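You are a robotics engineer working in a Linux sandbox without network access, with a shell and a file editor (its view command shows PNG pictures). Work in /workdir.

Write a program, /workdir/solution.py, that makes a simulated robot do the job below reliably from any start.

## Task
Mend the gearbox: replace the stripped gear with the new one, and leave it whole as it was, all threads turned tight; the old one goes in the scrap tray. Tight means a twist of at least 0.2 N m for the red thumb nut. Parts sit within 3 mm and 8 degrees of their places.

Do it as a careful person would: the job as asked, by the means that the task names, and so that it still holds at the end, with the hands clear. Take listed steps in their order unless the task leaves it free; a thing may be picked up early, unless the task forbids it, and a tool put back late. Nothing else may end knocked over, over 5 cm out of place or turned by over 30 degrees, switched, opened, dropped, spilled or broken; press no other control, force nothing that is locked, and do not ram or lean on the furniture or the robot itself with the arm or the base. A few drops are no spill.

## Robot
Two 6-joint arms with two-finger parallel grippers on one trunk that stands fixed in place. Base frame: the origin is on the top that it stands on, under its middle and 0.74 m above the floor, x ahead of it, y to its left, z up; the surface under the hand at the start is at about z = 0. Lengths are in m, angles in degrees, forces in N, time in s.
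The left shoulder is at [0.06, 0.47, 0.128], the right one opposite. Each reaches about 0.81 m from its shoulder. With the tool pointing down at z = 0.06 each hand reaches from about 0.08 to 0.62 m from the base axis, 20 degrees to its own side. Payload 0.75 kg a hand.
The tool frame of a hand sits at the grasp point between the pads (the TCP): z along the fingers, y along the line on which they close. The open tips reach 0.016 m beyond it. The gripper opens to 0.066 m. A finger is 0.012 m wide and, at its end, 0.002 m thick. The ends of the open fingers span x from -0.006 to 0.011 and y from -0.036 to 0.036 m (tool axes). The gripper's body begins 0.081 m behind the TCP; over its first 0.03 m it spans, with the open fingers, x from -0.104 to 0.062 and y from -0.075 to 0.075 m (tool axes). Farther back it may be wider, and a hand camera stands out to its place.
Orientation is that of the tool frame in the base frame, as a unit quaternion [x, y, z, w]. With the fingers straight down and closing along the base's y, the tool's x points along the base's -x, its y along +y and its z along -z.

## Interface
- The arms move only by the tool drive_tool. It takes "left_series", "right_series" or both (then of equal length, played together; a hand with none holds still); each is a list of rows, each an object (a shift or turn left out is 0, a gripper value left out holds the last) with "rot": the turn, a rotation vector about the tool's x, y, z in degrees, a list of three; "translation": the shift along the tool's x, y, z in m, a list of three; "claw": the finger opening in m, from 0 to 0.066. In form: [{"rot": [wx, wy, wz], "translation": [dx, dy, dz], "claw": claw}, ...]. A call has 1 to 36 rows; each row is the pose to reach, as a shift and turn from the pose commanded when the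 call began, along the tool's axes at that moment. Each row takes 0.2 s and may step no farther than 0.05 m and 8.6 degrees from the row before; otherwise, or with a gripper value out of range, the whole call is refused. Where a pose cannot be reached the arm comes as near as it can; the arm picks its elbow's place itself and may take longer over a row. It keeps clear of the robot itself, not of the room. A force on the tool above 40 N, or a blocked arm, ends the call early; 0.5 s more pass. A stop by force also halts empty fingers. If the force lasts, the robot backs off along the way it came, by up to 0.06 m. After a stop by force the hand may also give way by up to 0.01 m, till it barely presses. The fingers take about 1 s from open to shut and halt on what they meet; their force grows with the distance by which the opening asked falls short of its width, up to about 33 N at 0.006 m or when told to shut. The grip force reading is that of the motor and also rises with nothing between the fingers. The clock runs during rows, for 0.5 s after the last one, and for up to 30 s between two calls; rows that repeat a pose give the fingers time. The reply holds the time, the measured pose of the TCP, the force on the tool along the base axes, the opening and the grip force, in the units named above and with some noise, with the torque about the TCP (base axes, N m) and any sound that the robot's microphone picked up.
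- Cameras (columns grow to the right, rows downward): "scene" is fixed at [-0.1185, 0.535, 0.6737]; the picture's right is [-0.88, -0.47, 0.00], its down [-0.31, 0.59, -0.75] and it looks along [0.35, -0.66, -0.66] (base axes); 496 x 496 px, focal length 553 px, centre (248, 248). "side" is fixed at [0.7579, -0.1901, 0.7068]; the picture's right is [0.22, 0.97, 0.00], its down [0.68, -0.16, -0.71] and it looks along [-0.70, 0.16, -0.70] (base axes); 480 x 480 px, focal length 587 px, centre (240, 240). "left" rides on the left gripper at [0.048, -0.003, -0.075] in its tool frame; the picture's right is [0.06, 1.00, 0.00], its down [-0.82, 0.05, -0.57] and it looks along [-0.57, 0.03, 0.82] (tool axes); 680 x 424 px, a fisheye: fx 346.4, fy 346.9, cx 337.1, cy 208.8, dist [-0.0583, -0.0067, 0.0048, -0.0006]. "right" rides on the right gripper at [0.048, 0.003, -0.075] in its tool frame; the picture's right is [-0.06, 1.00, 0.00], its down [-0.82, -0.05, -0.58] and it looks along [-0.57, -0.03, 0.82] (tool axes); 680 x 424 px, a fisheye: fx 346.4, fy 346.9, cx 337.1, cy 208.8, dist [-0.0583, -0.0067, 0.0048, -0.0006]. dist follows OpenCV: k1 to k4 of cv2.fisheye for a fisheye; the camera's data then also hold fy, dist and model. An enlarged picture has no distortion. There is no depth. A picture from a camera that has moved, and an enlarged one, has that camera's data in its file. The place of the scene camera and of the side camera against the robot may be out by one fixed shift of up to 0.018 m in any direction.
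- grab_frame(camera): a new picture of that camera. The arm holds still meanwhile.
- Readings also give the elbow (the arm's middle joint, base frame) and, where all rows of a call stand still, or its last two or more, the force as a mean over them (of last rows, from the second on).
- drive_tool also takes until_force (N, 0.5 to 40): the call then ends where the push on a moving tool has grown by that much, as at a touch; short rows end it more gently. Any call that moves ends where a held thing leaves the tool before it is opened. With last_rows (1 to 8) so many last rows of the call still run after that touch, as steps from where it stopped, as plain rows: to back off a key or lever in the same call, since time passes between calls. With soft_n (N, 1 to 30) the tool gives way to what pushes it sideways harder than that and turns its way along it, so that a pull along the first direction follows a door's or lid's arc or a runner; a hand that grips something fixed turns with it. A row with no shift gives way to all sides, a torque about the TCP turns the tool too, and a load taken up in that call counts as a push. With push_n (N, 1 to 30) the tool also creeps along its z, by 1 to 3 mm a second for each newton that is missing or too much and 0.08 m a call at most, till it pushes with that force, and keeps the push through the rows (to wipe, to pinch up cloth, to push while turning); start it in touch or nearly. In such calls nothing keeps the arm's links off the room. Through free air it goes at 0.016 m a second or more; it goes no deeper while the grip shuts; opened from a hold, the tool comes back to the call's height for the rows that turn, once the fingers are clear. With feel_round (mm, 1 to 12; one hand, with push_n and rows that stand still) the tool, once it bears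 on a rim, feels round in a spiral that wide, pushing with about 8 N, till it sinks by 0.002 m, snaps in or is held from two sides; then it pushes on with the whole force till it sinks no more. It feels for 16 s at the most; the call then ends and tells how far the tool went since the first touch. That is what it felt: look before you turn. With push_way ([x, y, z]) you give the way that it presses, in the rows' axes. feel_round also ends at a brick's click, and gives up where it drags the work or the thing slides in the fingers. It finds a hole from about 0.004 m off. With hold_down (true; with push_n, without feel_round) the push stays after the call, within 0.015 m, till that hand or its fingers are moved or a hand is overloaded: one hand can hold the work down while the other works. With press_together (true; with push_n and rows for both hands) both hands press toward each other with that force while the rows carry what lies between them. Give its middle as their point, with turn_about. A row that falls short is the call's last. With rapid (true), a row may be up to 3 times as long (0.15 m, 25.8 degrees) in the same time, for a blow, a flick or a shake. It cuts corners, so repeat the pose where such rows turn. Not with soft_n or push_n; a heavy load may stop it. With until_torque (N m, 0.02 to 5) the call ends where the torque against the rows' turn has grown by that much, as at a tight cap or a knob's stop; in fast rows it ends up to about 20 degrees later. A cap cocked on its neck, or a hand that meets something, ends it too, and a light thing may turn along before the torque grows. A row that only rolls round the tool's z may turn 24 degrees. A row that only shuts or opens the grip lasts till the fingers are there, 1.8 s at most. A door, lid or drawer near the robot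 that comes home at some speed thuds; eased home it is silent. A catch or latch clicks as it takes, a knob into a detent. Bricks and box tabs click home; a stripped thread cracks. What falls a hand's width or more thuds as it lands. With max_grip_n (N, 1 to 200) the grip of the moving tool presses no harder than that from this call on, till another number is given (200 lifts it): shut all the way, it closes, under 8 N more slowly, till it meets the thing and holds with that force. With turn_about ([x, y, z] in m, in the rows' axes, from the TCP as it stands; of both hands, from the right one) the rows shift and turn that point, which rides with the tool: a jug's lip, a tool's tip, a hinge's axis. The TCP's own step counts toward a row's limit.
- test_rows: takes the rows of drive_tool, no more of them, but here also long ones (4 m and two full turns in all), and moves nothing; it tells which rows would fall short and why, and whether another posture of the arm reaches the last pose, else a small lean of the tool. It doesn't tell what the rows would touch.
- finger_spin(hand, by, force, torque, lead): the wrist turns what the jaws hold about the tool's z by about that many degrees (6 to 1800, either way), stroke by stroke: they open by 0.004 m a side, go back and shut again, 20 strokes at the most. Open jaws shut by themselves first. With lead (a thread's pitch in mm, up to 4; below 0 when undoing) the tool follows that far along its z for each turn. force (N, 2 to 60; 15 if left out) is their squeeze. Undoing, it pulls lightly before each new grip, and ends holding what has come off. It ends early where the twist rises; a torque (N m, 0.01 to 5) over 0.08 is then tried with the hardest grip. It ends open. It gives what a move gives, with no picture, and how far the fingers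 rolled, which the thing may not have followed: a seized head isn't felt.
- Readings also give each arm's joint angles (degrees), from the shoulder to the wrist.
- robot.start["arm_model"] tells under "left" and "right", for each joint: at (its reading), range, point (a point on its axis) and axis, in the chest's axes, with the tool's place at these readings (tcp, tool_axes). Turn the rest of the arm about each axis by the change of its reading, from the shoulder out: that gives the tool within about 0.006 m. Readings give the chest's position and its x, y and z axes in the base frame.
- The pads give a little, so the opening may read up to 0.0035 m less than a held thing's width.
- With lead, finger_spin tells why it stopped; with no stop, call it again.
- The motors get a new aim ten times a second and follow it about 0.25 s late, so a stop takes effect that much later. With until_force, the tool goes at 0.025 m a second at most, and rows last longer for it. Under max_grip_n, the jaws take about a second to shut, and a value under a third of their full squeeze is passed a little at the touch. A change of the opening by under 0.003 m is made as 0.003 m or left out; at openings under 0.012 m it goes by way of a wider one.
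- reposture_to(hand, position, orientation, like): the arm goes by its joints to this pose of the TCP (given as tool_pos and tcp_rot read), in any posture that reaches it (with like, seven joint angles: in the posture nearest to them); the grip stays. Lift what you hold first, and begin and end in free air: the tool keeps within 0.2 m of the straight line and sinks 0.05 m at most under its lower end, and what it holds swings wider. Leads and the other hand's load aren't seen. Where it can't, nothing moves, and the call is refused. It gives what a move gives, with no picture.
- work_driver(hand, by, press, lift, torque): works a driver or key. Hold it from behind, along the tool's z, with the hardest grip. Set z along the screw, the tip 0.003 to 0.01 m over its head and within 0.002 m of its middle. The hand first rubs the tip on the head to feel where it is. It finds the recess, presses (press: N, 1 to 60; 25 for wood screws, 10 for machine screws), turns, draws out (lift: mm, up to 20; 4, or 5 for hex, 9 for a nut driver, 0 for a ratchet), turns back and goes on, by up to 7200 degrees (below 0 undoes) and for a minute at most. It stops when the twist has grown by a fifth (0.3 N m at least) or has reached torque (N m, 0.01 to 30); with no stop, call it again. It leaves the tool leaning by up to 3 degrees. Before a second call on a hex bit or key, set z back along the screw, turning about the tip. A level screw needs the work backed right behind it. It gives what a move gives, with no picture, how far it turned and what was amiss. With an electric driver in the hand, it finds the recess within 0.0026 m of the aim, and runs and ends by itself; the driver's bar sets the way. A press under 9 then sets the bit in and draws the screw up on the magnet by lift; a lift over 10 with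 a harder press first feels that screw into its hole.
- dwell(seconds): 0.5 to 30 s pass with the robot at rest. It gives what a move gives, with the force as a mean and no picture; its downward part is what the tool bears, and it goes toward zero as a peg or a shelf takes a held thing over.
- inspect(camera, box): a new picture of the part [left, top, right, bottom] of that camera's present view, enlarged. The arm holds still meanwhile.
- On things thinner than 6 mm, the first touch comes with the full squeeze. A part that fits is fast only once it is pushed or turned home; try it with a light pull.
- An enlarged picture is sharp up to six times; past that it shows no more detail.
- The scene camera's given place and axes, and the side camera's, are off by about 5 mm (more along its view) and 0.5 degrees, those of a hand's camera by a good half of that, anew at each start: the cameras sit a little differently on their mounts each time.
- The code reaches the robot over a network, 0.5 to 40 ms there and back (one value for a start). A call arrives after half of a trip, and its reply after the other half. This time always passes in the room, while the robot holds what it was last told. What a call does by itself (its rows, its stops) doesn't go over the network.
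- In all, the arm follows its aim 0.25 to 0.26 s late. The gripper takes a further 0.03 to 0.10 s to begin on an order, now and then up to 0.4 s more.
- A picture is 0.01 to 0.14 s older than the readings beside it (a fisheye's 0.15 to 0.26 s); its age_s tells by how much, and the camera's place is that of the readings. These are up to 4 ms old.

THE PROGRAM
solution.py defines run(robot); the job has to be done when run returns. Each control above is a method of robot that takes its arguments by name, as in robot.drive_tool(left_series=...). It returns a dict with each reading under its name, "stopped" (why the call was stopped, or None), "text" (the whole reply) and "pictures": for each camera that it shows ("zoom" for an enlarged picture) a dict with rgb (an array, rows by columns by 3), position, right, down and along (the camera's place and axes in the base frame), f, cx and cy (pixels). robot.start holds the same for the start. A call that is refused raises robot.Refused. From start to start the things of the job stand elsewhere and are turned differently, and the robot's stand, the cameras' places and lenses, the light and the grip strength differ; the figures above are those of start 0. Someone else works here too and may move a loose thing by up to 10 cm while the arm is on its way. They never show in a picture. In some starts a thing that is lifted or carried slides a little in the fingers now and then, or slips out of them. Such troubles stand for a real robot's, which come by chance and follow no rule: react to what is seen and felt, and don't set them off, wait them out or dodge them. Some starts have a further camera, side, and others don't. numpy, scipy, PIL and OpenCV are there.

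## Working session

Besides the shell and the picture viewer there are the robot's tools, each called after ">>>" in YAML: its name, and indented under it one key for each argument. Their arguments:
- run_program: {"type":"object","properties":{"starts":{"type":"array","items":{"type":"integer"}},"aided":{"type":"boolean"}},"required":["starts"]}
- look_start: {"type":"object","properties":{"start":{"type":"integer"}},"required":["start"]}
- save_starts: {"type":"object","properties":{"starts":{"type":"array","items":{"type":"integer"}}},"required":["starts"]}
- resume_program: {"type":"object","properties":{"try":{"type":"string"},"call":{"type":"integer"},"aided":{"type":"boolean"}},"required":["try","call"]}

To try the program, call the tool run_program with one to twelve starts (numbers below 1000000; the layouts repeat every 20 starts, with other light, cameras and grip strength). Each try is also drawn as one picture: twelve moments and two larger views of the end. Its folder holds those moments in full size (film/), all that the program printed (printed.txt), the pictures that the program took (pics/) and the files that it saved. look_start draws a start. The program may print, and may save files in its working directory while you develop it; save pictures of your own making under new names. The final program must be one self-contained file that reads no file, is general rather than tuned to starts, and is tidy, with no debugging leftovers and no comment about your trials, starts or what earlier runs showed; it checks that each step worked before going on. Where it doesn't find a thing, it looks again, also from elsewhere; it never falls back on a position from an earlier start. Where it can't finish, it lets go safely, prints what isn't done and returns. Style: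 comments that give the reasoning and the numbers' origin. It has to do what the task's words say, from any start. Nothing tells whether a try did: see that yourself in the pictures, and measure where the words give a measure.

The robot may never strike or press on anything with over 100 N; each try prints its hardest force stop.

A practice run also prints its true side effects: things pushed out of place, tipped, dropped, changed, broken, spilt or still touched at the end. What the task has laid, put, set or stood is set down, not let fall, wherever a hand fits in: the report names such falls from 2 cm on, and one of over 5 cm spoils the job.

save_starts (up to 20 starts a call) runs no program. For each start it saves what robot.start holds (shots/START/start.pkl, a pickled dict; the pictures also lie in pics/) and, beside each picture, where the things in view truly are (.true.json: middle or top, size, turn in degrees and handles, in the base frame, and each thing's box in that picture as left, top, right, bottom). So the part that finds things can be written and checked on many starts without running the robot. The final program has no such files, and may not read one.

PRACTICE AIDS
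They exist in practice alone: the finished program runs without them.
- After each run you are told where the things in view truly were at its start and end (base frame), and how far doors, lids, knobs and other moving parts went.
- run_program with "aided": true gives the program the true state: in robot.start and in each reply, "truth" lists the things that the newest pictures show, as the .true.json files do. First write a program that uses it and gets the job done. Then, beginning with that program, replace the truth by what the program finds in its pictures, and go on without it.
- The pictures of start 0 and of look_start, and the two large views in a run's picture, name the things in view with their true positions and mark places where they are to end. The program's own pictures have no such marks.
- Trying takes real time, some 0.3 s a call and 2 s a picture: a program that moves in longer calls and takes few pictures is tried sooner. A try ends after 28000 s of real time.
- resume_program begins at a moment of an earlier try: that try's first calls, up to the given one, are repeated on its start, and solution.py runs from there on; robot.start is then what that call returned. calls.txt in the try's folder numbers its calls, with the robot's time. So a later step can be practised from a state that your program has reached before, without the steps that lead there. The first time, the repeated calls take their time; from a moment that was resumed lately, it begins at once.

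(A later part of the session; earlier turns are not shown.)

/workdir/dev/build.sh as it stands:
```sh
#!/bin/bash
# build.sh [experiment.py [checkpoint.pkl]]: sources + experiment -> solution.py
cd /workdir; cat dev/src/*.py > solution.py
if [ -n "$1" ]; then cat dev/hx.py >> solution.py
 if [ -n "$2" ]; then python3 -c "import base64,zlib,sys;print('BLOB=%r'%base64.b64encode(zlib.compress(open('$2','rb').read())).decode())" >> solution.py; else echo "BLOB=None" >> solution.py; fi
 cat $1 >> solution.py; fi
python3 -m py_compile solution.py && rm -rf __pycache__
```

>>> run_program:
  starts: [129,130,131,132,133,134,135,136,137,141,147,148]

```text
start 129: the program ran to its end; ended at 990 s after 478 calls; force stops 0; side effects: none; picture: runs/044_start129/film.png
truly, at the start (base frame, m): new gear middle [0.186, -0.323, 0.011], turned 93.0 degrees; middle gear middle [0.2, -0.102, 0.042], turned -90.0 degrees; output gear middle [0.2, -0.138, 0.053], turned -90.0 degrees; bearing bridge middle [0.2, -0.1, 0.07], turned -90.0 degrees; red thumb nut middle [0.2, -0.016, 0.081], turned -90.0 degrees; red thumb nut middle [0.2, -0.184, 0.081], turned -90.0 degrees; stripped gear middle [0.2, -0.066, 0.031], turned -90.0 degrees; scrap tray top [0.175, 0.174, 0.004], turned -93.0 degrees; limit switch middle [0.378, 0.495, 0.013], turned -90.0 degrees; limit switch middle [0.375, 0.41, 0.013], turned -93.0 degrees; parts bin middle [0.45, 0.45, 0.043], turned -92.0 degrees; limit switch middle [0.434, 0.409, 0.013], turned -94.0 degrees; leaflet middle [0.451, -0.12, 0.133], turned -94.0 degrees; limit switch middle [0.522, 0.405, 0.013], turned -89.0 degrees; gearbox case middle [0.231, -0.1, 0.05], turned -90.0 degrees; scrap tray middle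 [0.175, 0.174, 0.015], turned -93.0 degrees
truly, at the end (base frame, m): new gear middle [0.2, -0.066, 0.031], turned 112.0 degrees; middle gear middle [0.2, -0.102, 0.042], turned -90.0 degrees; output gear middle [0.2, -0.138, 0.053], turned -98.0 degrees; bearing bridge middle [0.2, -0.099, 0.069], turned -90.0 degrees; red thumb nut middle [0.2, -0.016, 0.081], turned -110.0 degrees; red thumb nut middle [0.2, -0.184, 0.081], turned -110.0 degrees; stripped gear middle [0.171, 0.17, 0.015], turned 160.0 degrees; scrap tray top [0.175, 0.174, 0.004], turned -93.0 degrees; limit switch middle [0.378, 0.495, 0.013], turned -90.0 degrees; limit switch middle [0.434, 0.409, 0.013], turned -94.0 degrees; parts bin middle [0.45, 0.45, 0.043], turned -92.0 degrees; limit switch middle [0.522, 0.405, 0.013], turned -89.0 degrees; parts bin middle [0.45, -0.65, 0.043], turned -88.0 degrees; scrap tray middle [0.175, 0.174, 0.015], turned -93.0 degrees; leaflet middle [0.451, -0.12, 0.133], turned -94.0 degrees; gearbox case middle [0.231, -0.1, 0.05], turned -90.0 degrees
Trouble: the first nut has tipped in the fingers.
The gearbox has its new gear and is shut tight; the stripped gear is in the scrap tray.

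start 130: the program ran to its end; ended at 990 s after 490 calls; force stops 0; side effects: none; picture: runs/044_start130/film.png
truly, at the start (base frame, m): new gear middle [0.391, -0.214, 0.011], turned 148.0 degrees; middle gear middle [0.35, -0.052, 0.042], turned -90.0 degrees; output gear middle [0.35, -0.088, 0.053], turned -90.0 degrees; bearing bridge middle [0.35, -0.05, 0.07], turned -90.0 degrees; red thumb nut middle [0.35, 0.034, 0.081], turned -90.0 degrees; red thumb nut middle [0.35, -0.134, 0.081], turned -90.0 degrees; stripped gear middle [0.35, -0.016, 0.031], turned -90.0 degrees; scrap tray top [0.306, 0.227, 0.004], turned -72.0 degrees; scrap tray middle [0.306, 0.227, 0.015], turned -72.0 degrees; gearbox case middle [0.381, -0.05, 0.05], turned -90.0 degrees; leaflet middle [0.605, -0.066, 0.133], turned -90.0 degrees; limit switch middle [0.525, 0.46, 0.013], turned -93.0 degrees
truly, at the end (base frame, m): new gear middle [0.35, -0.016, 0.031], turned 164.0 degrees; middle gear middle [0.35, -0.052, 0.042], turned -91.0 degrees; output gear middle [0.35, -0.088, 0.053], turned -83.0 degrees; bearing bridge middle [0.35, -0.051, 0.069], turned -90.0 degrees; red thumb nut middle [0.351, 0.034, 0.081], turned -126.0 degrees; red thumb nut middle [0.349, -0.134, 0.081], turned 173.0 degrees; stripped gear middle [0.309, 0.229, 0.015], turned 121.0 degrees; scrap tray top [0.306, 0.227, 0.004], turned -72.0 degrees; scrap tray middle [0.306, 0.227, 0.015], turned -72.0 degrees; limit switch middle [0.525, 0.46, 0.013], turned -93.0 degrees; limit switch middle [0.528, 0.545, 0.013], turned -90.0 degrees; limit switch middle [0.584, 0.459, 0.013], turned -94.0 degrees; hex bolt middle [0.587, -0.567, 0.009], turned -90.0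 degrees; parts bin middle [0.6, 0.5, 0.043], turned -92.0 degrees; hex bolt middle [0.61, -0.566, 0.009], turned -86.0 degrees; parts bin middle [0.6, -0.6, 0.043], turned -88.0 degrees
The gearbox has its new gear and is shut tight; the stripped gear is in the scrap tray.

start 131: the program ran to its end; ended at 1395 s after 541 calls; force stops 0; side effects: none; picture: runs/044_start131/film.png
truly, at the start (base frame, m): new gear middle [0.183, -0.276, 0.011], turned -41.0 degrees; middle gear middle [0.15, -0.052, 0.042], turned -90.0 degrees; output gear middle [0.15, -0.088, 0.053], turned -90.0 degrees; bearing bridge middle [0.15, -0.05, 0.07], turned -90.0 degrees; red thumb nut middle [0.15, 0.034, 0.081], turned -90.0 degrees; red thumb nut middle [0.15, -0.134, 0.081], turned -90.0 degrees; stripped gear middle [0.15, -0.016, 0.031], turned -90.0 degrees; scrap tray top [0.094, 0.231, 0.004], turned -59.0 degrees; leaflet middle [0.386, 0.005, 0.133], turned -93.0 degrees; gearbox case middle [0.181, -0.05, 0.05], turned -90.0 degrees; scrap tray middle [0.094, 0.231, 0.015], turned -59.0 degrees
truly, at the end (base frame, m): new gear middle [0.15, -0.016, 0.031], turned -90.0 degrees; middle gear middle [0.15, -0.052, 0.042], turned 163.0 degrees; output gear middle [0.15, -0.088, 0.053], turned -98.0 degrees; bearing bridge middle [0.15, -0.05, 0.069], turned -91.0 degrees; red thumb nut middle [0.151, 0.034, 0.081], turned -141.0 degrees; red thumb nut middle [0.149, -0.134, 0.081], turned -54.0 degrees; stripped gear middle [0.092, 0.229, 0.015], turned -150.0 degrees; scrap tray top [0.094, 0.231, 0.004], turned -59.0 degrees; limit switch middle [0.328, 0.545, 0.013], turned -90.0 degrees; parts bin middle [0.4, 0.5, 0.043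], turned -92.0 degrees; parts bin middle [0.4, -0.6, 0.043], turned -88.0 degrees; hex bolt middle [0.369, -0.63, 0.009], turned -87.0 degrees; scrap tray middle [0.094, 0.231, 0.015], turned -59.0 degrees
Trouble: the new gear is not where it was.
The gearbox has its new gear and is shut tight; the stripped gear is in the scrap tray.

start 132: the program ran to its end; ended at 1488 s after 592 calls; force stops 0; side effects: none; picture: runs/044_start132/film.png
truly, at the start (base frame, m): new gear middle [0.12, -0.255, 0.011], turned 164.0 degrees; middle gear middle [0.1, -0.102, 0.042], turned -90.0 degrees; output gear middle [0.1, -0.138, 0.053], turned -90.0 degrees; bearing bridge middle [0.1, -0.1, 0.07], turned -90.0 degrees; red thumb nut middle [0.1, -0.016, 0.081], turned -90.0 degrees; red thumb nut middle [0.1, -0.184, 0.081], turned -90.0 degrees; stripped gear middle [0.1, -0.066, 0.031], turned -90.0 degrees; scrap tray top [0.182, 0.135, 0.004], turned -96.0 degrees; parts bin middle [0.35, 0.45, 0.043], turned -92.0 degrees; limit switch middle [0.422, 0.405, 0.013], turned -89.0 degrees; limit switch middle [0.334, 0.409, 0.013], turned -94.0 degrees; limit switch middle [0.278, 0.495, 0.013], turned -90.0 degrees; limit switch middle [0.275, 0.41, 0.013], turned -93.0 degrees; hex bolt middle [0.337, -0.616, 0.009], turned -90.0 degrees; hex bolt middle [0.36, -0.616, 0.009], turned -86.0 degrees; parts bin middle [0.35, -0.65, 0.043], turned -88.0 degrees
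truly, at the end (base frame, m): new gear middle [0.1, -0.066, 0.031], turned 111.0 degrees; middle gear middle [0.1, -0.102, 0.042], turned -105.0 degrees; output gear middle [0.1, -0.138, 0.053], turned -100.0 degrees; bearing bridge middle [0.1, -0.1, 0.069], turned -90.0 degrees; red thumb nut middle [0.101, -0.016, 0.081], turned -132.0 degrees; red thumb nut middle [0.099, -0.184, 0.081], turned -119.0 degrees; stripped gear middle [0.184, 0.136, 0.015], turned 179.0 degrees; scrap tray top [0.182, 0.135, 0.004], turned -96.0 degrees; limit switch middle [0.275, 0.41, 0.013], turned -93.0 degrees; limit switch middle [0.278, 0.495, 0.013], turned -90.0 degrees; parts bin middle [0.35, 0.45, 0.043], turned -92.0 degrees; limit switch middle [0.334, 0.409, 0.013], turned -94.0 degrees; limit switch middle [0.422, 0.405, 0.013], turned -89.0 degrees; hex bolt middle [0.337, -0.616, 0.009], turned -90.0 degrees; hex bolt middle [0.36, -0.616, 0.009], turned -86.0 degrees; parts bin middle [0.35, -0.65, 0.043], turned -88.0 degrees
The gearbox has its new gear and is shut tight; the stripped gear is in the scrap tray.

start 133: the program ran to its end; ended at 989 s after 499 calls; force stops 0; side effects: none; picture: runs/044_start133/film.png
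truly, at the start (base frame, m): new gear middle [0.326, -0.234, 0.011], turned -116.0 degrees; middle gear middle [0.35, -0.052, 0.042], turned -90.0 degrees; output gear middle [0.35, -0.088, 0.053], turned -90.0 degrees; bearing bridge middle [0.35, -0.05, 0.07], turned -90.0 degrees; red thumb nut middle [0.35, 0.034, 0.081], turned -90.0 degrees; red thumb nut middle [0.35, -0.134, 0.081], turned -90.0 degrees; stripped gear middle [0.35, -0.016, 0.031], turned -90.0 degrees; scrap tray top [0.276, 0.212, 0.004], turned -87.0 degrees; scrap tray middle [0.276, 0.212, 0.015], turned -87.0 degrees; gearbox case middle [0.381, -0.05, 0.05], turned -90.0 degrees; leaflet middle [0.583, 0.023, 0.133], turned -89.0 degrees; limit switch middle [0.525, 0.46, 0.013], turned -93.0 degrees
truly, at the end (base frame, m): new gear middle [0.35, -0.016, 0.031], turned -104.0 degrees; middle gear middle [0.35, -0.052, 0.042], turned -91.0 degrees; output gear middle [0.35, -0.088, 0.053], turned -90.0 degrees; bearing bridge middle [0.35, -0.05, 0.069], turned -91.0 degrees; red thumb nut middle [0.351, 0.034, 0.081], turned -113.0 degrees; red thumb nut middle [0.349, -0.134, 0.081], turned -143.0 degrees; stripped gear middle [0.279, 0.213, 0.015], turned 137.0 degrees; scrap tray top [0.276, 0.212, 0.004], turned -87.0 degrees; scrap tray middle [0.276, 0.212, 0.015], turned -87.0 degrees; limit switch middle [0.525, 0.46, 0.013], turned -93.0 degrees; hex bolt middle [0.587, -0.567, 0.009], turned -90.0 degrees; parts bin middle [0.6, 0.5, 0.043], turned -92.0 degrees; hex bolt middle [0.61, -0.566, 0.009], turned -86.0 degrees; parts bin middle [0.6, -0.6, 0.043], turned -88.0 degrees
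The gearbox has its new gear and is shut tight; the stripped gear is in the scrap tray.

start 134: the program ran to its end; ended at 1175 s after 491 calls; force stops 0; side effects: none; picture: runs/044_start134/film.png
truly, at the start (base frame, m): new gear middle [0.215, -0.277, 0.011], turned 58.0 degrees; middle gear middle [0.15, -0.052, 0.042], turned -90.0 degrees; output gear middle [0.15, -0.088, 0.053], turned -90.0 degrees; bearing bridge middle [0.15, -0.05, 0.07], turned -90.0 degrees; red thumb nut middle [0.15, 0.034, 0.081], turned -90.0 degrees; red thumb nut middle [0.15, -0.134, 0.081], turned -90.0 degrees; stripped gear middle [0.15, -0.016, 0.031], turned -90.0 degrees; scrap tray top [0.161, 0.251, 0.004], turned -84.0 degrees; leaflet middle [0.403, -0.063, 0.133], turned -88.0 degrees; gearbox case middle [0.181, -0.05, 0.05], turned -90.0 degrees; scrap tray middle [0.161, 0.251, 0.015], turned -84.0 degrees
truly, at the end (base frame, m): new gear middle [0.15, -0.016, 0.031], turned -85.0 degrees; middle gear middle [0.15, -0.052, 0.042], turned -92.0 degrees; output gear middle [0.15, -0.088, 0.053], turned -109.0 degrees; bearing bridge middle [0.15, -0.05, 0.069], turned -90.0 degrees; red thumb nut middle [0.15, 0.034, 0.081], turned -150.0 degrees; red thumb nut middle [0.15, -0.134, 0.081], turned -133.0 degrees; stripped gear middle [0.161, 0.25, 0.015], turned 135.0 degrees; scrap tray top [0.161, 0.251, 0.004], turned -84.0 degrees; parts bin middle [0.4, 0.5, 0.043], turned -92.0 degrees; parts bin middle [0.4, -0.6, 0.043], turned -88.0 degrees; scrap tray middle [0.161, 0.251, 0.015], turned -84.0 degrees; hex bolt middle [0.369, -0.63, 0.009], turned -87.0 degrees; leaflet middle [0.403, -0.063, 0.133], turned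 -88.0 degrees
Trouble: the second nut has tipped in the fingers.
The gearbox has its new gear and is shut tight; the stripped gear is in the scrap tray.

start 135: the program ran to its end; ended at 986 s after 509 calls; force stops 0; side effects: none; picture: runs/044_start135/film.png
truly, at the start (base frame, m): new gear middle [0.326, -0.243, 0.011], turned 85.0 degrees; middle gear middle [0.3, 0.048, 0.042], turned -90.0 degrees; output gear middle [0.3, 0.012, 0.053], turned -90.0 degrees; bearing bridge middle [0.3, 0.05, 0.07], turned -90.0 degrees; red thumb nut middle [0.3, 0.134, 0.081], turned -90.0 degrees; red thumb nut middle [0.3, -0.034, 0.081], turned -90.0 degrees; stripped gear middle [0.3, 0.084, 0.031], turned -90.0 degrees; scrap tray top [0.218, 0.332, 0.004], turned -59.0 degrees; leaflet middle [0.531, 0.028, 0.133], turned -91.0 degrees; gearbox case middle [0.331, 0.05, 0.05], turned -90.0 degrees; scrap tray middle [0.218, 0.332, 0.015], turned -59.0 degrees
truly, at the end (base frame, m): new gear middle [0.3, 0.084, 0.031], turned -69.0 degrees; middle gear middle [0.3, 0.048, 0.042], turned -77.0 degrees; output gear middle [0.3, 0.012, 0.053], turned -114.0 degrees; bearing bridge middle [0.3, 0.049, 0.069], turned -91.0 degrees; red thumb nut middle [0.301, 0.134, 0.081], turned -126.0 degrees; red thumb nut middle [0.299, -0.034, 0.081], turned -116.0 degrees; stripped gear middle [0.22, 0.329, 0.015], turned -76.0 degrees; scrap tray top [0.218, 0.332, 0.004], turned -59.0 degrees; scrap tray middle [0.218, 0.332, 0.015], turned -59.0 degrees; hex bolt middle [0.519, -0.53, 0.009], turned -87.0 degrees; hex bolt middle [0.537, -0.467, 0.009], turned -90.0 degrees; parts bin middle [0.55, -0.5, 0.043], turned -88.0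 degrees; hex bolt middle [0.56, -0.466, 0.009], turned -86.0 degrees; parts bin middle [0.55, 0.6, 0.043], turned -92.0 degrees; hex bolt middle [0.626, -0.464, 0.009], turned -89.0 degrees; gearbox case middle [0.331, 0.05, 0.05], turned -90.0 degrees
The gearbox has its new gear and is shut tight; the stripped gear is in the scrap tray.

start 136: the program ran to its end; ended at 968 s after 475 calls; force stops 0; side effects: none; picture: runs/044_start136/film.png
truly, at the start (base frame, m): new gear middle [0.135, -0.064, 0.011], turned 120.0 degrees; middle gear middle [0.25, -0.002, 0.042], turned -90.0 degrees; output gear middle [0.25, -0.038, 0.053], turned -90.0 degrees; bearing bridge middle [0.25, 0.0, 0.07], turned -90.0 degrees; red thumb nut middle [0.25, 0.084, 0.081], turned -90.0 degrees; red thumb nut middle [0.25, -0.084, 0.081], turned -90.0 degrees; stripped gear middle [0.25, 0.034, 0.031], turned -90.0 degrees; scrap tray top [0.258, 0.302, 0.004], turned -73.0 degrees; gearbox case middle [0.281, 0.0, 0.05], turned -90.0 degrees; scrap tray middle [0.258, 0.302, 0.015], turned -73.0 degrees; leaflet middle [0.515, -0.076, 0.133], turned -90.0 degrees; limit switch middle [0.425, 0.51, 0.013], turned -93.0 degrees; limit switch middle [0.484, 0.509, 0.013], turned -94.0 degrees; parts bin middle [0.5, 0.55, 0.043], turned -92.0 degrees; limit switch middle [0.572, 0.505, 0.013], turned -89.0 degrees; limit switch middle [0.428, 0.595, 0.013], turned -90.0 degrees
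truly, at the end (base frame, m): new gear middle [0.25, 0.034, 0.031], turned 38.0 degrees; middle gear middle [0.25, -0.002, 0.042], turned -106.0 degrees; output gear middle [0.25, -0.038, 0.053], turned -68.0 degrees; bearing bridge middle [0.25, 0.0, 0.069], turned -90.0 degrees; red thumb nut middle [0.251, 0.084, 0.081], turned -120.0 degrees; red thumb nut middle [0.249, -0.084, 0.081], turned -166.0 degrees; stripped gear middle [0.259, 0.302, 0.015], turned -60.0 degrees; scrap tray top [0.258, 0.302, 0.004], turned -73.0 degrees; scrap tray middle [0.258, 0.302, 0.015], turned -73.0 degrees; limit switch middle [0.425, 0.51, 0.013], turned -93.0 degrees; hex bolt middle [0.487, -0.517, 0.009], turned -90.0 degrees; limit switch middle [0.484, 0.509, 0.013], turned -94.0 degrees; parts bin middle [0.5, -0.55, 0.043], turned -88.0 degrees; hex bolt middle [0.51, -0.516, 0.009], turned -86.0 degrees; parts bin middle [0.5, 0.55, 0.043], turned -92.0 degrees; hex bolt middle [0.576, -0.514, 0.009], turned -89.0 degrees
The gearbox has its new gear and is shut tight; the stripped gear is in the scrap tray.

start 137: the program ran to its end; ended at 1063 s after 516 calls; force stops 0; side effects: none; picture: runs/044_start137/film.png
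truly, at the start (base frame, m): new gear middle [0.311, -0.231, 0.011], turned -19.0 degrees; middle gear middle [0.2, -0.002, 0.042], turned -90.0 degrees; output gear middle [0.2, -0.038, 0.053], turned -90.0 degrees; bearing bridge middle [0.2, 0.0, 0.07], turned -90.0 degrees; red thumb nut middle [0.2, 0.084, 0.081], turned -90.0 degrees; red thumb nut middle [0.2, -0.084, 0.081], turned -90.0 degrees; stripped gear middle [0.2, 0.034, 0.031], turned -90.0 degrees; scrap tray top [0.231, 0.303, 0.004], turned -93.0 degrees; leaflet middle [0.46, 0.076, 0.133], turned -92.0 degrees; gearbox case middle [0.231, 0.0, 0.05], turned -90.0 degrees; scrap tray middle [0.231, 0.303, 0.015], turned -93.0 degrees; limit switch middle [0.375, 0.51, 0.013], turned -93.0 degrees; parts bin middle [0.45, 0.55, 0.043], turned -92.0 degrees; limit switch middle [0.378, 0.595, 0.013], turned -90.0 degrees
truly, at the end (base frame, m): new gear middle [0.2, 0.034, 0.031], turned 13.0 degrees; middle gear middle [0.2, -0.002, 0.042], turned -83.0 degrees; output gear middle [0.2, -0.038, 0.053], turned -78.0 degrees; bearing bridge middle [0.2, 0.0, 0.069], turned -91.0 degrees; red thumb nut middle [0.201, 0.084, 0.081], turned -127.0 degrees; red thumb nut middle [0.199, -0.084, 0.081], turned -108.0 degrees; stripped gear middle [0.233, 0.301, 0.015], turned -61.0 degrees; scrap tray top [0.231, 0.303, 0.004], turned -93.0 degrees; limit switch middle [0.375, 0.51, 0.013], turned -93.0 degrees; scrap tray middle [0.231, 0.303, 0.015], turned -93.0 degrees; hex bolt middle [0.437, -0.517, 0.009], turned -90.0 degrees; parts bin middle [0.45, 0.55, 0.043], turned -92.0 degrees; parts bin middle [0.45, -0.55, 0.043], turned -88.0 degrees; hex bolt middle [0.46, -0.516, 0.009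], turned -86.0 degrees; hex bolt middle [0.526, -0.514, 0.009], turned -89.0 degrees; leaflet middle [0.46, 0.076, 0.133], turned -92.0 degrees
Trouble: the output gear is not where it was.
The gearbox has its new gear and is shut tight; the stripped gear is in the scrap tray.

start 141: the program ran to its end; ended at 1184 s after 510 calls; force stops 0; side effects: none; picture: runs/044_start141/film.png
truly, at the start (base frame, m): new gear middle [0.083, -0.117, 0.011], turned 14.0 degrees; middle gear middle [0.15, 0.048, 0.042], turned -90.0 degrees; output gear middle [0.15, 0.012, 0.053], turned -90.0 degrees; bearing bridge middle [0.15, 0.05, 0.07], turned -90.0 degrees; red thumb nut middle [0.15, 0.134, 0.081], turned -90.0 degrees; red thumb nut middle [0.15, -0.034, 0.081], turned -90.0 degrees; stripped gear middle [0.15, 0.084, 0.031], turned -90.0 degrees; scrap tray top [0.093, 0.277, 0.004], turned -73.0 degrees; parts bin middle [0.4, -0.5, 0.043], turned -88.0 degrees; hex bolt middle [0.388, -0.466, 0.009], turned -90.0 degrees; hex bolt middle [0.41, -0.466, 0.009], turned -86.0 degrees; hex bolt middle [0.369, -0.53, 0.009], turned -87.0 degrees; hex bolt middle [0.476, -0.464, 0.009], turned -89.0 degrees; limit switch middle [0.325, 0.56, 0.013], turned -93.0 degrees; limit switch middle [0.384, 0.56, 0.013], turned -94.0 degrees; parts bin middle [0.4, 0.6, 0.043], turned -92.0 degrees
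truly, at the end (base frame, m): new gear middle [0.15, 0.084, 0.031], turned 0.0 degrees; middle gear middle [0.15, 0.048, 0.042], turned -91.0 degrees; output gear middle [0.149, 0.012, 0.053], turned -56.0 degrees; bearing bridge middle [0.15, 0.049, 0.069], turned -90.0 degrees; red thumb nut middle [0.151, 0.134, 0.081], turned -115.0 degrees; red thumb nut middle [0.149, -0.034, 0.081], turned -117.0 degrees; stripped gear middle [0.097, 0.266, 0.015], turned -135.0 degrees; scrap tray top [0.093, 0.277, 0.004], turned -73.0 degrees; hex bolt middle [0.388, -0.466, 0.009], turned -90.0 degrees; parts bin middle [0.4, -0.5, 0.043], turned -88.0 degrees; hex bolt middle [0.369, -0.53, 0.009], turned -87.0 degrees; limit switch middle [0.325, 0.56, 0.013], turned -93.0 degrees; hex bolt middle [0.41, -0.466, 0.009], turned -86.0 degrees; limit switch middle [0.384, 0.56, 0.013], turned -94.0 degrees; hex bolt middle [0.476, -0.464, 0.009], turned -89.0 degrees; parts bin middle [0.4, 0.6, 0.043], turned -92.0 degrees
Trouble: the output gear slipped out of the fingers.
The gearbox has its new gear and is shut tight; the stripped gear is in the scrap tray.

start 147: the program ran to its end; ended at 1270 s after 558 calls; force stops 0; side effects: none; picture: runs/044_start147/film.png
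truly, at the start (base frame, m): new gear middle [0.088, -0.306, 0.011], turned 105.0 degrees; middle gear middle [0.15, -0.052, 0.042], turned -90.0 degrees; output gear middle [0.15, -0.088, 0.053], turned -90.0 degrees; bearing bridge middle [0.15, -0.05, 0.07], turned -90.0 degrees; red thumb nut middle [0.15, 0.034, 0.081], turned -90.0 degrees; red thumb nut middle [0.15, -0.134, 0.081], turned -90.0 degrees; stripped gear middle [0.15, -0.016, 0.031], turned -90.0 degrees; scrap tray top [0.131, 0.163, 0.004], turned -76.0 degrees; leaflet middle [0.375, -0.102, 0.133], turned -85.0 degrees; gearbox case middle [0.181, -0.05, 0.05], turned -90.0 degrees; scrap tray middle [0.131, 0.163, 0.015], turned -76.0 degrees
truly, at the end (base frame, m): new gear middle [0.15, -0.016, 0.031], turned -35.0 degrees; middle gear middle [0.15, -0.052, 0.042], turned -91.0 degrees; output gear middle [0.15, -0.088, 0.053], turned -121.0 degrees; bearing bridge middle [0.15, -0.05, 0.069], turned -90.0 degrees; red thumb nut middle [0.151, 0.034, 0.081], turned -144.0 degrees; red thumb nut middle [0.15, -0.134, 0.081], turned -133.0 degrees; stripped gear middle [0.132, 0.161, 0.015], turned -7.0 degrees; scrap tray top [0.131, 0.163, 0.004], turned -76.0 degrees; limit switch middle [0.328, 0.545, 0.013], turned -90.0 degrees; parts bin middle [0.4, 0.5, 0.043], turned -92.0 degrees; parts bin middle [0.4, -0.6, 0.043], turned -88.0 degrees; hex bolt middle [0.369, -0.63, 0.009], turned -87.0 degrees; leaflet middle [0.375, -0.102, 0.133], turned -85.0 degrees; scrap tray middle [0.131, 0.163, 0.015], turned -76.0 degrees
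Trouble: the output gear slipped out of the fingers.
The gearbox has its new gear and is shut tight; the stripped gear is in the scrap tray.

start 148: the program ran to its end; ended at 1506 s after 594 calls; force stops 0; side effects: none; picture: runs/044_start148/film.png
truly, at the start (base frame, m): new gear middle [0.032, -0.095, 0.011], turned -27.0 degrees; middle gear middle [0.15, -0.052, 0.042], turned -90.0 degrees; output gear middle [0.15, -0.088, 0.053], turned -90.0 degrees; bearing bridge middle [0.15, -0.05, 0.07], turned -90.0 degrees; red thumb nut middle [0.15, 0.034, 0.081], turned -90.0 degrees; red thumb nut middle [0.15, -0.134, 0.081], turned -90.0 degrees; stripped gear middle [0.15, -0.016, 0.031], turned -90.0 degrees; scrap tray top [0.159, 0.248, 0.004], turned -125.0 degrees; leaflet middle [0.377, -0.105, 0.133], turned -90.0 degrees; gearbox case middle [0.181, -0.05, 0.05], turned -90.0 degrees; scrap tray middle [0.159, 0.248, 0.015], turned -125.0 degrees; parts bin middle [0.4, 0.5, 0.043], turned -92.0 degrees
truly, at the end (base frame, m): new gear middle [0.15, -0.016, 0.031], turned 9.0 degrees; middle gear middle [0.15, -0.052, 0.042], turned -84.0 degrees; output gear middle [0.15, -0.088, 0.053], turned -95.0 degrees; bearing bridge middle [0.15, -0.05, 0.069], turned -90.0 degrees; red thumb nut middle [0.151, 0.034, 0.081], turned -171.0 degrees; red thumb nut middle [0.149, -0.134, 0.081], turned -67.0 degrees; stripped gear middle [0.158, 0.246, 0.015], turned -44.0 degrees; scrap tray top [0.159, 0.248, 0.004], turned -125.0 degrees; limit switch middle [0.328, 0.545, 0.013], turned -90.0 degrees; parts bin middle [0.4, 0.5, 0.043], turned -92.0 degrees; parts bin middle [0.4, -0.6, 0.043], turned -88.0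 degrees; scrap tray middle [0.159, 0.248, 0.015], turned -125.0 degrees; hex bolt middle [0.369, -0.63, 0.009], turned -87.0 degrees; leaflet middle [0.377, -0.105, 0.133], turned -90.0 degrees
Trouble: something is under the new gear.
Trouble: something is under the new gear.
Trouble: the new gear is not where it was.
The gearbox has its new gear and is shut tight; the stripped gear is in the scrap tray.
```

```bash
cd /workdir; cp solution.py /tmp/final_044.py; cp -r dev/src /tmp/src_044; ls runs/044_start148 | head; sed -n '1,5p;330,340p' runs/044_start148/calls.txt | cut -c1-220; grep -h "twist" runs/043_start51/log.txt | tail -22; dev/build.sh /workdir/dev/full.py
```

```text
calls.txt
film
film.png
pics
printed.txt
solution.py
1 0.8 s reposture_to
2 3.1 s drive_tool
3 4.1 s dwell
4 4.1 s grab_frame
5 6.1 s drive_tool
330 857.9 s grab_frame
331 861.8 s drive_tool
332 862.8 s dwell
333 862.8 s grab_frame
334 866.8 s drive_tool
335 867.8 s dwell
336 867.8 s grab_frame
337 872.0 s drive_tool
338 873.6 s drive_tool
339 877.6 s drive_tool
340 878.6 s dwell
[524 1331]    twist 900.0 -0.09 26.1 [-0.1  0.3 -0.5]
[526 1343]    twist 1050.0 -0.05 26.4 [-0.1 -0.1 -0.7]
[528 1354]    twist 1200.0 -0.07 26.1 [-0.1  0.3 -0.3]
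[530 1365]    twist 1350.0 -0.05 26.1 [ 0.3  0.3 -0.9]
[532 1376]    twist 1500.0 -0.05 26.4 [ 0.1  0.2 -0.6]
[534 1387]    twist 1650.0 -0.05 26.1 [-0.1  0.   0.3]
[536 1398]    twist 1800.0 -0.06 25.7 [ 0.1  0.6 -0.6]
[538 1408]    twist 1950.0 -0.08 26.4 [ 0.1  0.1 -0.4]
[540 1416]    twist 1972.5 0.01 26.1 [-0.5 -0.  -0.1]
[541 1417]    twist 1995.0 0.05 26.1 [-0.6  0.2 -0.2]
[542 1419]    twist 2017.5 0.02 26.1 [-0.7  0.5 -0.3]
[543 1420]    twist 2040.0 0.02 26.1 [-0.5  0.8 -0.4]
[544 1422]    twist 2062.5 -0.04 26.1 [-0.4  0.9 -0.5]
[545 1423]    twist 2085.0 -0.06 26.1 [-0.1  1.1 -0.5]
[546 1424]    twist 2100.0 -0.04 26.1 [ 0.   1.  -0.6]
[548 1431]    twist 2122.5 0.02 25.7 [-0.1  0.5 -0.6]
[549 1433]    twist 2145.0 -0.01 25.7 [-0.1  0.4 -0.6]
[550 1434]    twist 2167.5 0.04 25.7 [-0.2  0.4 -0.9]
[551 1436]    twist 2190.0 0.11 25.7 [-0.3  0.5 -0.9]
[552 1437]    twist 2197.5 0.24 25.7 [-0.2  0.5 -0.9]
[553 1437]    twist 2205.0 0.29 25.7 [-0.2  0.6 -1. ]
[554 1438]    twist 2212.5 0.39 25.7 [-0.2  0.5 -0.9]
```

>>> run_program:
  starts: [148,131,141,147,128]

```text
start 148: the program ran to its end; ended at 1419 s after 553 calls; force stops 0; side effects: none; picture: runs/045_start148/film.png
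truly, at the start (base frame, m): new gear middle [0.032, -0.095, 0.011], turned -27.0 degrees; middle gear middle [0.15, -0.052, 0.042], turned -90.0 degrees; output gear middle [0.15, -0.088, 0.053], turned -90.0 degrees; bearing bridge middle [0.15, -0.05, 0.07], turned -90.0 degrees; red thumb nut middle [0.15, 0.034, 0.081], turned -90.0 degrees; red thumb nut middle [0.15, -0.134, 0.081], turned -90.0 degrees; stripped gear middle [0.15, -0.016, 0.031], turned -90.0 degrees; scrap tray top [0.159, 0.248, 0.004], turned -125.0 degrees; leaflet middle [0.377, -0.105, 0.133], turned -90.0 degrees; gearbox case middle [0.181, -0.05, 0.05], turned -90.0 degrees; scrap tray middle [0.159, 0.248, 0.015], turned -125.0 degrees; parts bin middle [0.4, 0.5, 0.043], turned -92.0 degrees
truly, at the end (base frame, m): new gear middle [0.15, -0.016, 0.031], turned 10.0 degrees; middle gear middle [0.15, -0.052, 0.042], turned -84.0 degrees; output gear middle [0.15, -0.088, 0.053], turned -103.0 degrees; bearing bridge middle [0.15, -0.05, 0.069], turned -91.0 degrees; red thumb nut middle [0.151, 0.034, 0.081], turned 105.0 degrees; red thumb nut middle [0.149, -0.134, 0.081], turned -80.0 degrees; stripped gear middle [0.158, 0.246, 0.015], turned -44.0 degrees; scrap tray top [0.159, 0.248, 0.004], turned -125.0 degrees; limit switch middle [0.328, 0.545, 0.013], turned -90.0 degrees; parts bin middle [0.4, 0.5, 0.043], turned -92.0 degrees; parts bin middle [0.4, -0.6, 0.043], turned -88.0 degrees; hex bolt middle [0.369, -0.63, 0.009], turned -87.0 degrees; scrap tray middle [0.159, 0.248, 0.015], turned -125.0 degrees; leaflet middle [0.377, -0.105, 0.133], turned -90.0 degrees
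DONE
cpu 67

start 131: the program ran to its end; ended at 1426 s after 567 calls; force stops 0; side effects: none; picture: runs/045_start131/film.png
truly, at the start (base frame, m): new gear middle [0.183, -0.276, 0.011], turned -41.0 degrees; middle gear middle [0.15, -0.052, 0.042], turned -90.0 degrees; output gear middle [0.15, -0.088, 0.053], turned -90.0 degrees; bearing bridge middle [0.15, -0.05, 0.07], turned -90.0 degrees; red thumb nut middle [0.15, 0.034, 0.081], turned -90.0 degrees; red thumb nut middle [0.15, -0.134, 0.081], turned -90.0 degrees; stripped gear middle [0.15, -0.016, 0.031], turned -90.0 degrees; scrap tray top [0.094, 0.231, 0.004], turned -59.0 degrees; leaflet middle [0.386, 0.005, 0.133], turned -93.0 degrees; gearbox case middle [0.181, -0.05, 0.05], turned -90.0 degrees; scrap tray middle [0.094, 0.231, 0.015], turned -59.0 degrees
truly, at the end (base frame, m): new gear middle [0.15, -0.016, 0.031], turned -91.0 degrees; middle gear middle [0.15, -0.052, 0.042], turned 164.0 degrees; output gear middle [0.15, -0.088, 0.053], turned -104.0 degrees; bearing bridge middle [0.15, -0.05, 0.069], turned -91.0 degrees; red thumb nut middle [0.151, 0.034, 0.081], turned 44.0 degrees; red thumb nut middle [0.149, -0.134, 0.081], turned -90.0 degrees; stripped gear middle [0.094, 0.232, 0.015], turned -150.0 degrees; scrap tray top [0.094, 0.231, 0.004], turned -59.0 degrees; parts bin middle [0.4, 0.5, 0.043], turned -92.0 degrees; parts bin middle [0.4, -0.6, 0.043], turned -88.0 degrees; hex bolt middle [0.369, -0.63, 0.009], turned -87.0 degrees; scrap tray middle [0.094, 0.231, 0.015], turned -59.0 degrees
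[317] TROUBLE the new gear is not where it was
DONE
cpu 51

start 141: the program ran to its end; ended at 1158 s after 490 calls; force stops 0; side effects: none; picture: runs/045_start141/film.png
truly, at the start (base frame, m): new gear middle [0.083, -0.117, 0.011], turned 14.0 degrees; middle gear middle [0.15, 0.048, 0.042], turned -90.0 degrees; output gear middle [0.15, 0.012, 0.053], turned -90.0 degrees; bearing bridge middle [0.15, 0.05, 0.07], turned -90.0 degrees; red thumb nut middle [0.15, 0.134, 0.081], turned -90.0 degrees; red thumb nut middle [0.15, -0.034, 0.081], turned -90.0 degrees; stripped gear middle [0.15, 0.084, 0.031], turned -90.0 degrees; scrap tray top [0.093, 0.277, 0.004], turned -73.0 degrees; parts bin middle [0.4, -0.5, 0.043], turned -88.0 degrees; hex bolt middle [0.388, -0.466, 0.009], turned -90.0 degrees; hex bolt middle [0.41, -0.466, 0.009], turned -86.0 degrees; hex bolt middle [0.369, -0.53, 0.009], turned -87.0 degrees; hex bolt middle [0.476, -0.464, 0.009], turned -89.0 degrees; limit switch middle [0.325, 0.56, 0.013], turned -93.0 degrees; limit switch middle [0.384, 0.56, 0.013], turned -94.0 degrees; parts bin middle [0.4, 0.6, 0.043], turned -92.0 degrees
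truly, at the end (base frame, m): new gear middle [0.15, 0.084, 0.031], turned -7.0 degrees; middle gear middle [0.15, 0.048, 0.042], turned -91.0 degrees; output gear middle [0.15, 0.012, 0.053], turned -99.0 degrees; bearing bridge middle [0.15, 0.05, 0.069], turned -90.0 degrees; red thumb nut middle [0.151, 0.134, 0.081], turned -117.0 degrees; red thumb nut middle [0.149, -0.034, 0.081], turned -120.0 degrees; stripped gear middle [0.097, 0.265, 0.015], turned -135.0 degrees; scrap tray top [0.093, 0.277, 0.004], turned -73.0 degrees; hex bolt middle [0.388, -0.466, 0.009], turned -90.0 degrees; parts bin middle [0.4, -0.5, 0.043], turned -88.0 degrees; hex bolt middle [0.369, -0.53, 0.009], turned -87.0 degrees; limit switch middle [0.325, 0.56, 0.013], turned -93.0 degrees; hex bolt middle [0.41, -0.466, 0.009], turned -86.0 degrees; limit switch middle [0.384, 0.56, 0.013], turned -94.0 degrees; parts bin middle [0.4, 0.6, 0.043], turned -92.0 degrees; hex bolt middle [0.476, -0.464, 0.009], turned -89.0 degrees
DONE
cpu 49

start 147: the program ran to its end; ended at 1315 s after 556 calls; force stops 0; side effects: none; picture: runs/045_start147/film.png
truly, at the start (base frame, m): new gear middle [0.088, -0.306, 0.011], turned 105.0 degrees; middle gear middle [0.15, -0.052, 0.042], turned -90.0 degrees; output gear middle [0.15, -0.088, 0.053], turned -90.0 degrees; bearing bridge middle [0.15, -0.05, 0.07], turned -90.0 degrees; red thumb nut middle [0.15, 0.034, 0.081], turned -90.0 degrees; red thumb nut middle [0.15, -0.134, 0.081], turned -90.0 degrees; stripped gear middle [0.15, -0.016, 0.031], turned -90.0 degrees; scrap tray top [0.131, 0.163, 0.004], turned -76.0 degrees; leaflet middle [0.375, -0.102, 0.133], turned -85.0 degrees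; gearbox case middle [0.181, -0.05, 0.05], turned -90.0 degrees; scrap tray middle [0.131, 0.163, 0.015], turned -76.0 degrees
truly, at the end (base frame, m): new gear middle [0.15, -0.016, 0.031], turned -35.0 degrees; middle gear middle [0.15, -0.052, 0.042], turned -89.0 degrees; output gear middle [0.15, -0.088, 0.053], turned -128.0 degrees; bearing bridge middle [0.15, -0.05, 0.069], turned -90.0 degrees; red thumb nut middle [0.151, 0.034, 0.081], turned -131.0 degrees; red thumb nut middle [0.149, -0.134, 0.081], turned -150.0 degrees; stripped gear middle [0.131, 0.163, 0.015], turned -7.0 degrees; scrap tray top [0.131, 0.163, 0.004], turned -76.0 degrees; limit switch middle [0.328, 0.545, 0.013], turned -90.0 degrees; parts bin middle [0.4, 0.5, 0.043], turned -92.0 degrees; parts bin middle [0.4, -0.6, 0.043], turned -88.0 degrees; hex bolt middle [0.369, -0.63, 0.009], turned -87.0 degrees; leaflet middle [0.375, -0.102, 0.133], turned -85.0 degrees; scrap tray middle [0.131, 0.163, 0.015], turned -76.0 degrees
[359] TROUBLE the bridge is not where it was
DONE
cpu 85

start 128: the program ran to its end; ended at 1393 s after 532 calls; force stops 0; side effects: none; picture: runs/045_start128/film.png
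truly, at the start (base frame, m): new gear middle [0.032, -0.095, 0.011], turned -27.0 degrees; middle gear middle [0.15, -0.052, 0.042], turned -90.0 degrees; output gear middle [0.15, -0.088, 0.053], turned -90.0 degrees; bearing bridge middle [0.15, -0.05, 0.07], turned -90.0 degrees; red thumb nut middle [0.15, 0.034, 0.081], turned -90.0 degrees; red thumb nut middle [0.15, -0.134, 0.081], turned -90.0 degrees; stripped gear middle [0.15, -0.016, 0.031], turned -90.0 degrees; scrap tray top [0.159, 0.248, 0.004], turned -125.0 degrees; leaflet middle [0.377, -0.105, 0.133], turned -90.0 degrees; gearbox case middle [0.181, -0.05, 0.05], turned -90.0 degrees; scrap tray middle [0.159, 0.248, 0.015], turned -125.0 degrees; parts bin middle [0.4, 0.5, 0.043], turned -92.0 degrees
truly, at the end (base frame, m): new gear middle [0.15, -0.016, 0.031], turned 10.0 degrees; middle gear middle [0.15, -0.052, 0.042], turned -84.0 degrees; output gear middle [0.15, -0.088, 0.053], turned -110.0 degrees; bearing bridge middle [0.15, -0.05, 0.069], turned -91.0 degrees; red thumb nut middle [0.151, 0.034, 0.081], turned 124.0 degrees; red thumb nut middle [0.149, -0.134, 0.081], turned -92.0 degrees; stripped gear middle [0.158, 0.246, 0.015], turned -52.0 degrees; scrap tray top [0.159, 0.248, 0.004], turned -125.0 degrees; parts bin middle [0.4, 0.5, 0.043], turned -92.0 degrees; parts bin middle [0.4, -0.6, 0.043], turned -88.0 degrees; scrap tray middle [0.159, 0.248, 0.015], turned -125.0 degrees; hex bolt middle [0.369, -0.63, 0.009], turned -87.0 degrees; leaflet middle [0.377, -0.105, 0.133], turned -90.0 degrees
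DONE
cpu 62
```

```bash
cd /workdir; for r in 148 131 128 147; do echo == $r; awk '/straddle/{if(n)print s; s=$0; n=0} /twist/{s=s" "$4":"$5; n++} END{print s}' runs/045_start$r/log.txt | tail -2; done; grep -v "  v[0-9]\|twist\|on pin" runs/045_start148/log.txt | grep -A22 "take new"
```

```text
== 148
[401 974] straddle first nut None 105.0:-0.05 210.0:-0.02 315.0:-0.02 420.0:-0.02 525.0:-0.04 630.0:0.0 735.0:-0.01 840.0:0.03 945.0:0.02 1050.0:-0.01 1155.0:0.01 1260.0:0.01 1365.0:0.02 1470.0:0.0 1575.0:0.02 1680.0:0.02 1785.0:0.0 1890.0:0.03 1912.5:-0.04 1935.0:0.0 1957.5:0.01 1980.0:0.01 1995.0:0.01 2017.5:-0.03 2040.0:-0.03 2062.5:-0.04 2085.0:0.0 2100.0:-0.03 2122.5:0.0 2145.0:-0.01 2167.5:0.01 2190.0:-0.01 2205.0:-0.01 2227.5:-0.02 2250.0:-0.02 2272.5:0.07 2295.0:0.26 2302.5:0.37
[496 1224] straddle second nut None 135.0:-0.03 270.0:-0.05 405.0:-0.01 540.0:-0.01 675.0:0.01 810.0:-0.03 945.0:0.02 1080.0:-0.03 1215.0:-0.05 1350.0:-0.06 1485.0:-0.04 1620.0:-0.02 1755.0:-0.04 1890.0:0.0 1912.5:-0.02 1935.0:-0.02 1957.5:-0.02 1980.0:-0.01 2002.5:-0.03 2025.0:-0.02 2047.5:-0.02 2070.0:0.04 2092.5:0.04 2115.0:-0.04 2137.5:-0.03 2160.0:0.02 2182.5:0.19 2190.0:0.28 2197.5:0.38
== 131
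[415 979] straddle first nut None 97.5:-0.05 195.0:-0.06 292.5:-0.01 390.0:-0.03 487.5:-0.07 585.0:-0.02 682.5:-0.04 780.0:-0.01 877.5:-0.02 975.0:-0.01 1072.5:-0.03 1170.0:0.0 1267.5:-0.03 1365.0:0.0 1462.5:-0.04 1560.0:-0.03 1657.5:-0.05 1755.0:-0.01 1852.5:-0.02 1950.0:-0.02 1972.5:-0.07 1995.0:0.02 2017.5:-0.02 2040.0:0.0 2047.5:-0.02 2070.0:-0.05 2092.5:-0.02 2115.0:-0.05 2137.5:-0.03 2145.0:-0.02 2167.5:-0.07 2190.0:-0.01 2212.5:0.02 2235.0:-0.02 2242.5:0.02 2265.0:-0.1 2287.5:-0.05 2310.0:0.01 2332.5:-0.01 2340.0:-0.03 2362.5:-0.02 2385.0:0.14 2392.5:0.26 2400.0:0.38
[514 1238] straddle second nut None 150.0:-0.06 300.0:-0.04 450.0:-0.03 600.0:-0.06 750.0:-0.04 900.0:-0.04 1050.0:-0.07 1200.0:0.03 1350.0:-0.03 1500.0:-0.04 1650.0:-0.05 1800.0:-0.04 1950.0:-0.08 1972.5:0.02 1995.0:0.03 2017.5:0.01 2040.0:0.09 2062.5:-0.05 2085.0:-0.06 2100.0:-0.06 2122.5:0.0 2145.0:0.04 2167.5:0.11 2175.0:0.16 2182.5:0.26 2190.0:0.32 2197.5:0.42
== 128
[389 959] straddle first nut None 105.0:-0.03 210.0:-0.01 315.0:0.01 420.0:-0.01 525.0:0.0 630.0:-0.02 735.0:0.03 840.0:0.01 945.0:0.0 1050.0:0.02 1155.0:0.04 1260.0:0.01 1365.0:0.01 1470.0:0.02 1575.0:-0.02 1680.0:-0.01 1785.0:0.03 1890.0:-0.04 1912.5:-0.01 1935.0:-0.02 1957.5:-0.01 1980.0:-0.03 1995.0:0.0 2017.5:-0.03 2040.0:0.05 2062.5:0.02 2085.0:0.02 2100.0:0.0 2122.5:-0.02 2145.0:0.02 2167.5:0.01 2190.0:0.0 2205.0:-0.01 2227.5:-0.01 2250.0:0.01 2272.5:0.08 2295.0:0.25 2302.5:0.4
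[480 1205] straddle second nut None 150.0:-0.02 300.0:-0.04 450.0:-0.05 600.0:-0.02 750.0:-0.04 900.0:-0.07 1050.0:-0.03 1200.0:-0.05 1350.0:-0.05 1500.0:-0.07 1650.0:-0.03 1800.0:-0.02 1950.0:-0.05 1972.5:0.03 1995.0:0.0 2017.5:0.03 2040.0:0.0 2062.5:-0.03 2085.0:-0.02 2100.0:0.0 2122.5:-0.03 2145.0:0.06 2167.5:0.08 2190.0:0.23 2197.5:0.3 2205.0:0.4
== 147
[416 951] straddle first nut None 90.0:0.01 180.0:-0.02 270.0:0.0 360.0:-0.03 450.0:-0.02 540.0:-0.01 630.0:-0.05 720.0:-0.01 810.0:0.01 900.0:0.0 990.0:-0.02 1080.0:-0.02 1170.0:0.01 1260.0:-0.03 1350.0:-0.01 1440.0:-0.01 1530.0:0.0 1620.0:-0.01 1710.0:-0.01 1800.0:0.02 1890.0:-0.04 1980.0:-0.02 2002.5:-0.06 2025.0:-0.02 2047.5:0.0 2070.0:-0.01 2092.5:-0.03 2115.0:-0.03 2137.5:0.01 2160.0:0.04 2182.5:0.22 2190.0:0.32 2197.5:0.38
[506 1199] straddle second nut None 180.0:-0.01 360.0:0.04 540.0:-0.03 720.0:0.0 900.0:0.0 1080.0:0.01 1260.0:0.01 1440.0:0.0 1620.0:0.02 1800.0:-0.01 1980.0:0.04 2002.5:-0.07 2025.0:-0.04 2047.5:-0.03 2070.0:-0.02 2092.5:-0.03 2115.0:0.02 2137.5:0.03 2160.0:-0.01 2182.5:0.11 2190.0:0.12 2197.5:0.22 2205.0:0.31 2212.5:0.33 2220.0:0.4
[281 764] take new gear None
[286 780]    part new gear 1.0 [-0.7 -0.  -0.5] z -0.5
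[292 789] put_on new gear right
[296 795]    load new gear 0.85 [0.1 0.3 0.2] tilt 0.1 w 19.6 1
[299 801]    caught -9.7 [1.6 1.7 3.5] True
[302 808]    lowered -0.7 [3.2 1.5 9.5]
[306 813]    part new gear 0.86 [0.1 0.4 0.1] z 20.1
[306 813] CK 08 call 306 t 812.6
[306 813] take middle gear None
[310 821]    part middle gear 0.98 [-0.3 -0.5 -0.4] z -0.2
[313 826] put_on middle gear right
[317 835]    load middle gear 0.87 [-0.1 -0.1  0.1] tilt 0.2 w 19.8 1
[321 841]    caught -10.9 [0.2 1.5 3. ] True
[324 847]    lowered -0.6 [ 2.   3.  15.3]
[328 852]    part middle gear 0.76 [-0.1 -0.  -0.8] z 30.2
[328 852] CK 09 call 328 t 852.0
[328 852] take output gear None
[332 859]    part output gear 0.94 [ 0.  -0.9 -0.2] z 0.4
[336 865] put_on output gear right
[340 871]    load output gear 0.84 [0.7 0.6 0.3] tilt 0.2 w 17.8 10
[345 883]    caught -9.8 [0.  0.7 2.2] True
[348 888]    lowered -0.5 [ 1.7  0.9 13.6]
[352 892]    part output gear 0.84 [0.1 0.5 0.3] z 42.3
```

```bash
cd /workdir; ls runs/044_start148/pics/*.png | sed 's/.*\///' | tr '\n' ' '; grep -n grab runs/044_start148/calls.txt | awk '{printf "%s@%s ",$1,$2}'; cat dev/mont.py
```

```text
000_left.png 000_right.png 000_scene.png 000_side.png 004_left.png 008_left.png 011_left.png 016_right.png 019_right.png 023_right.png 028_left.png 032_left.png 036_left.png 042_right.png 045_right.png 049_right.png 055_left.png 129_left.png 132_left.png 142_left.png 152_left.png 158_right.png 212_right.png 215_right.png 225_right.png 235_right.png 239_right.png 249_right.png 257_right.png 262_right.png 271_right.png 279_right.png 284_right.png 293_right.png 301_right.png 308_left.png 318_left.png 326_left.png 332_right.png 344_right.png 347_right.png 350_right.png 354_right.png 357_right.png 362_right.png 372_right.png 376_right.png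 379_right.png 382_right.png 385_right.png 390_right.png 397_right.png 414_right.png 418_right.png 422_right.png 431_right.png 444_right.png 448_right.png 455_right.png 464_right.png 468_right.png 477_right.png 485_right.png 491_left.png 500_left.png 512_left.png 515_left.png 575_left.png 579_right.png 587_right.png 595_right.png 598_right.png 652_right.png 4:4@4.1 7:7@7.1 10:10@10.0 14:14@14.5 17:17@17.5 20:20@20.4 24:24@38.6 27:27@42.8 30:30@47.9 34:34@58.3 37:37@62.3 40:40@68.3 44:44@87.9 99:99@302.6 102:102@307.3 111:111@323.4 120:120@336.0 125:125@349.8 171:171@555.0 174:174@561.9 184:184@576.5 193:193@588.8 197:197@599.2 206:206@616.4 214:214@640.2 218:218@649.0 227:227@663.8 235:235@674.9 239:239@682.4 248:248@701.2 256:256@712.2 262:262@728.6 272:272@747.3 280:280@758.2 285:285@774.6 297:297@791.6 300:300@797.4 303:303@802.6 306:306@807.5 309:309@812.5 314:314@825.3 324:324@847.3 327:327@852.8 330:330@857.9 333:333@862.8 336:336@867.8 341:341@878.6 348:348@894.1 364:364@921.6 368:368@931.4 372:372@938.9 380:380@953.5 393:393@972.8 397:397@980.0 404:404@990.8 412:412@1003.7 416:416@1012.0 425:425@1027.2 433:433@1039.4 438:438@1052.5 447:447@1066.6 459:459@1085.2 462:462@1089.1 519:519@1280.0 523:523@1290.9 530:530@1301.0 538:538@1312.1 541:541@1317.9 593:593@1501.0 import cv2,sys,numpy as np
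# usage: mont.py cols width files...
cols=int(sys.argv[1]); w=int(sys.argv[2]); fs=sys.argv[3:]
ims=[]
for f in fs:
    i=cv2.imread(f); i=cv2.resize(i,(w,int(round(w*i.shape[0]/i.shape[1]))),interpolation=cv2.INTER_AREA)
    cv2.putText(i,f.split('/')[-1][:-4],(5,15),0,0.5,(0,255,255),1); ims.append(i)
h=max(i.shape[0] for i in ims)
ims=[np.pad(i,((0,h-i.shape[0]),(0,0),(0,0))) for i in ims]
while len(ims)%cols: ims.append(ims[0]*0)
cv2.imwrite('/tmp/m.png',np.vstack([np.hstack(ims[i:i+cols]) for i in range(0,len(ims),cols)]))
```

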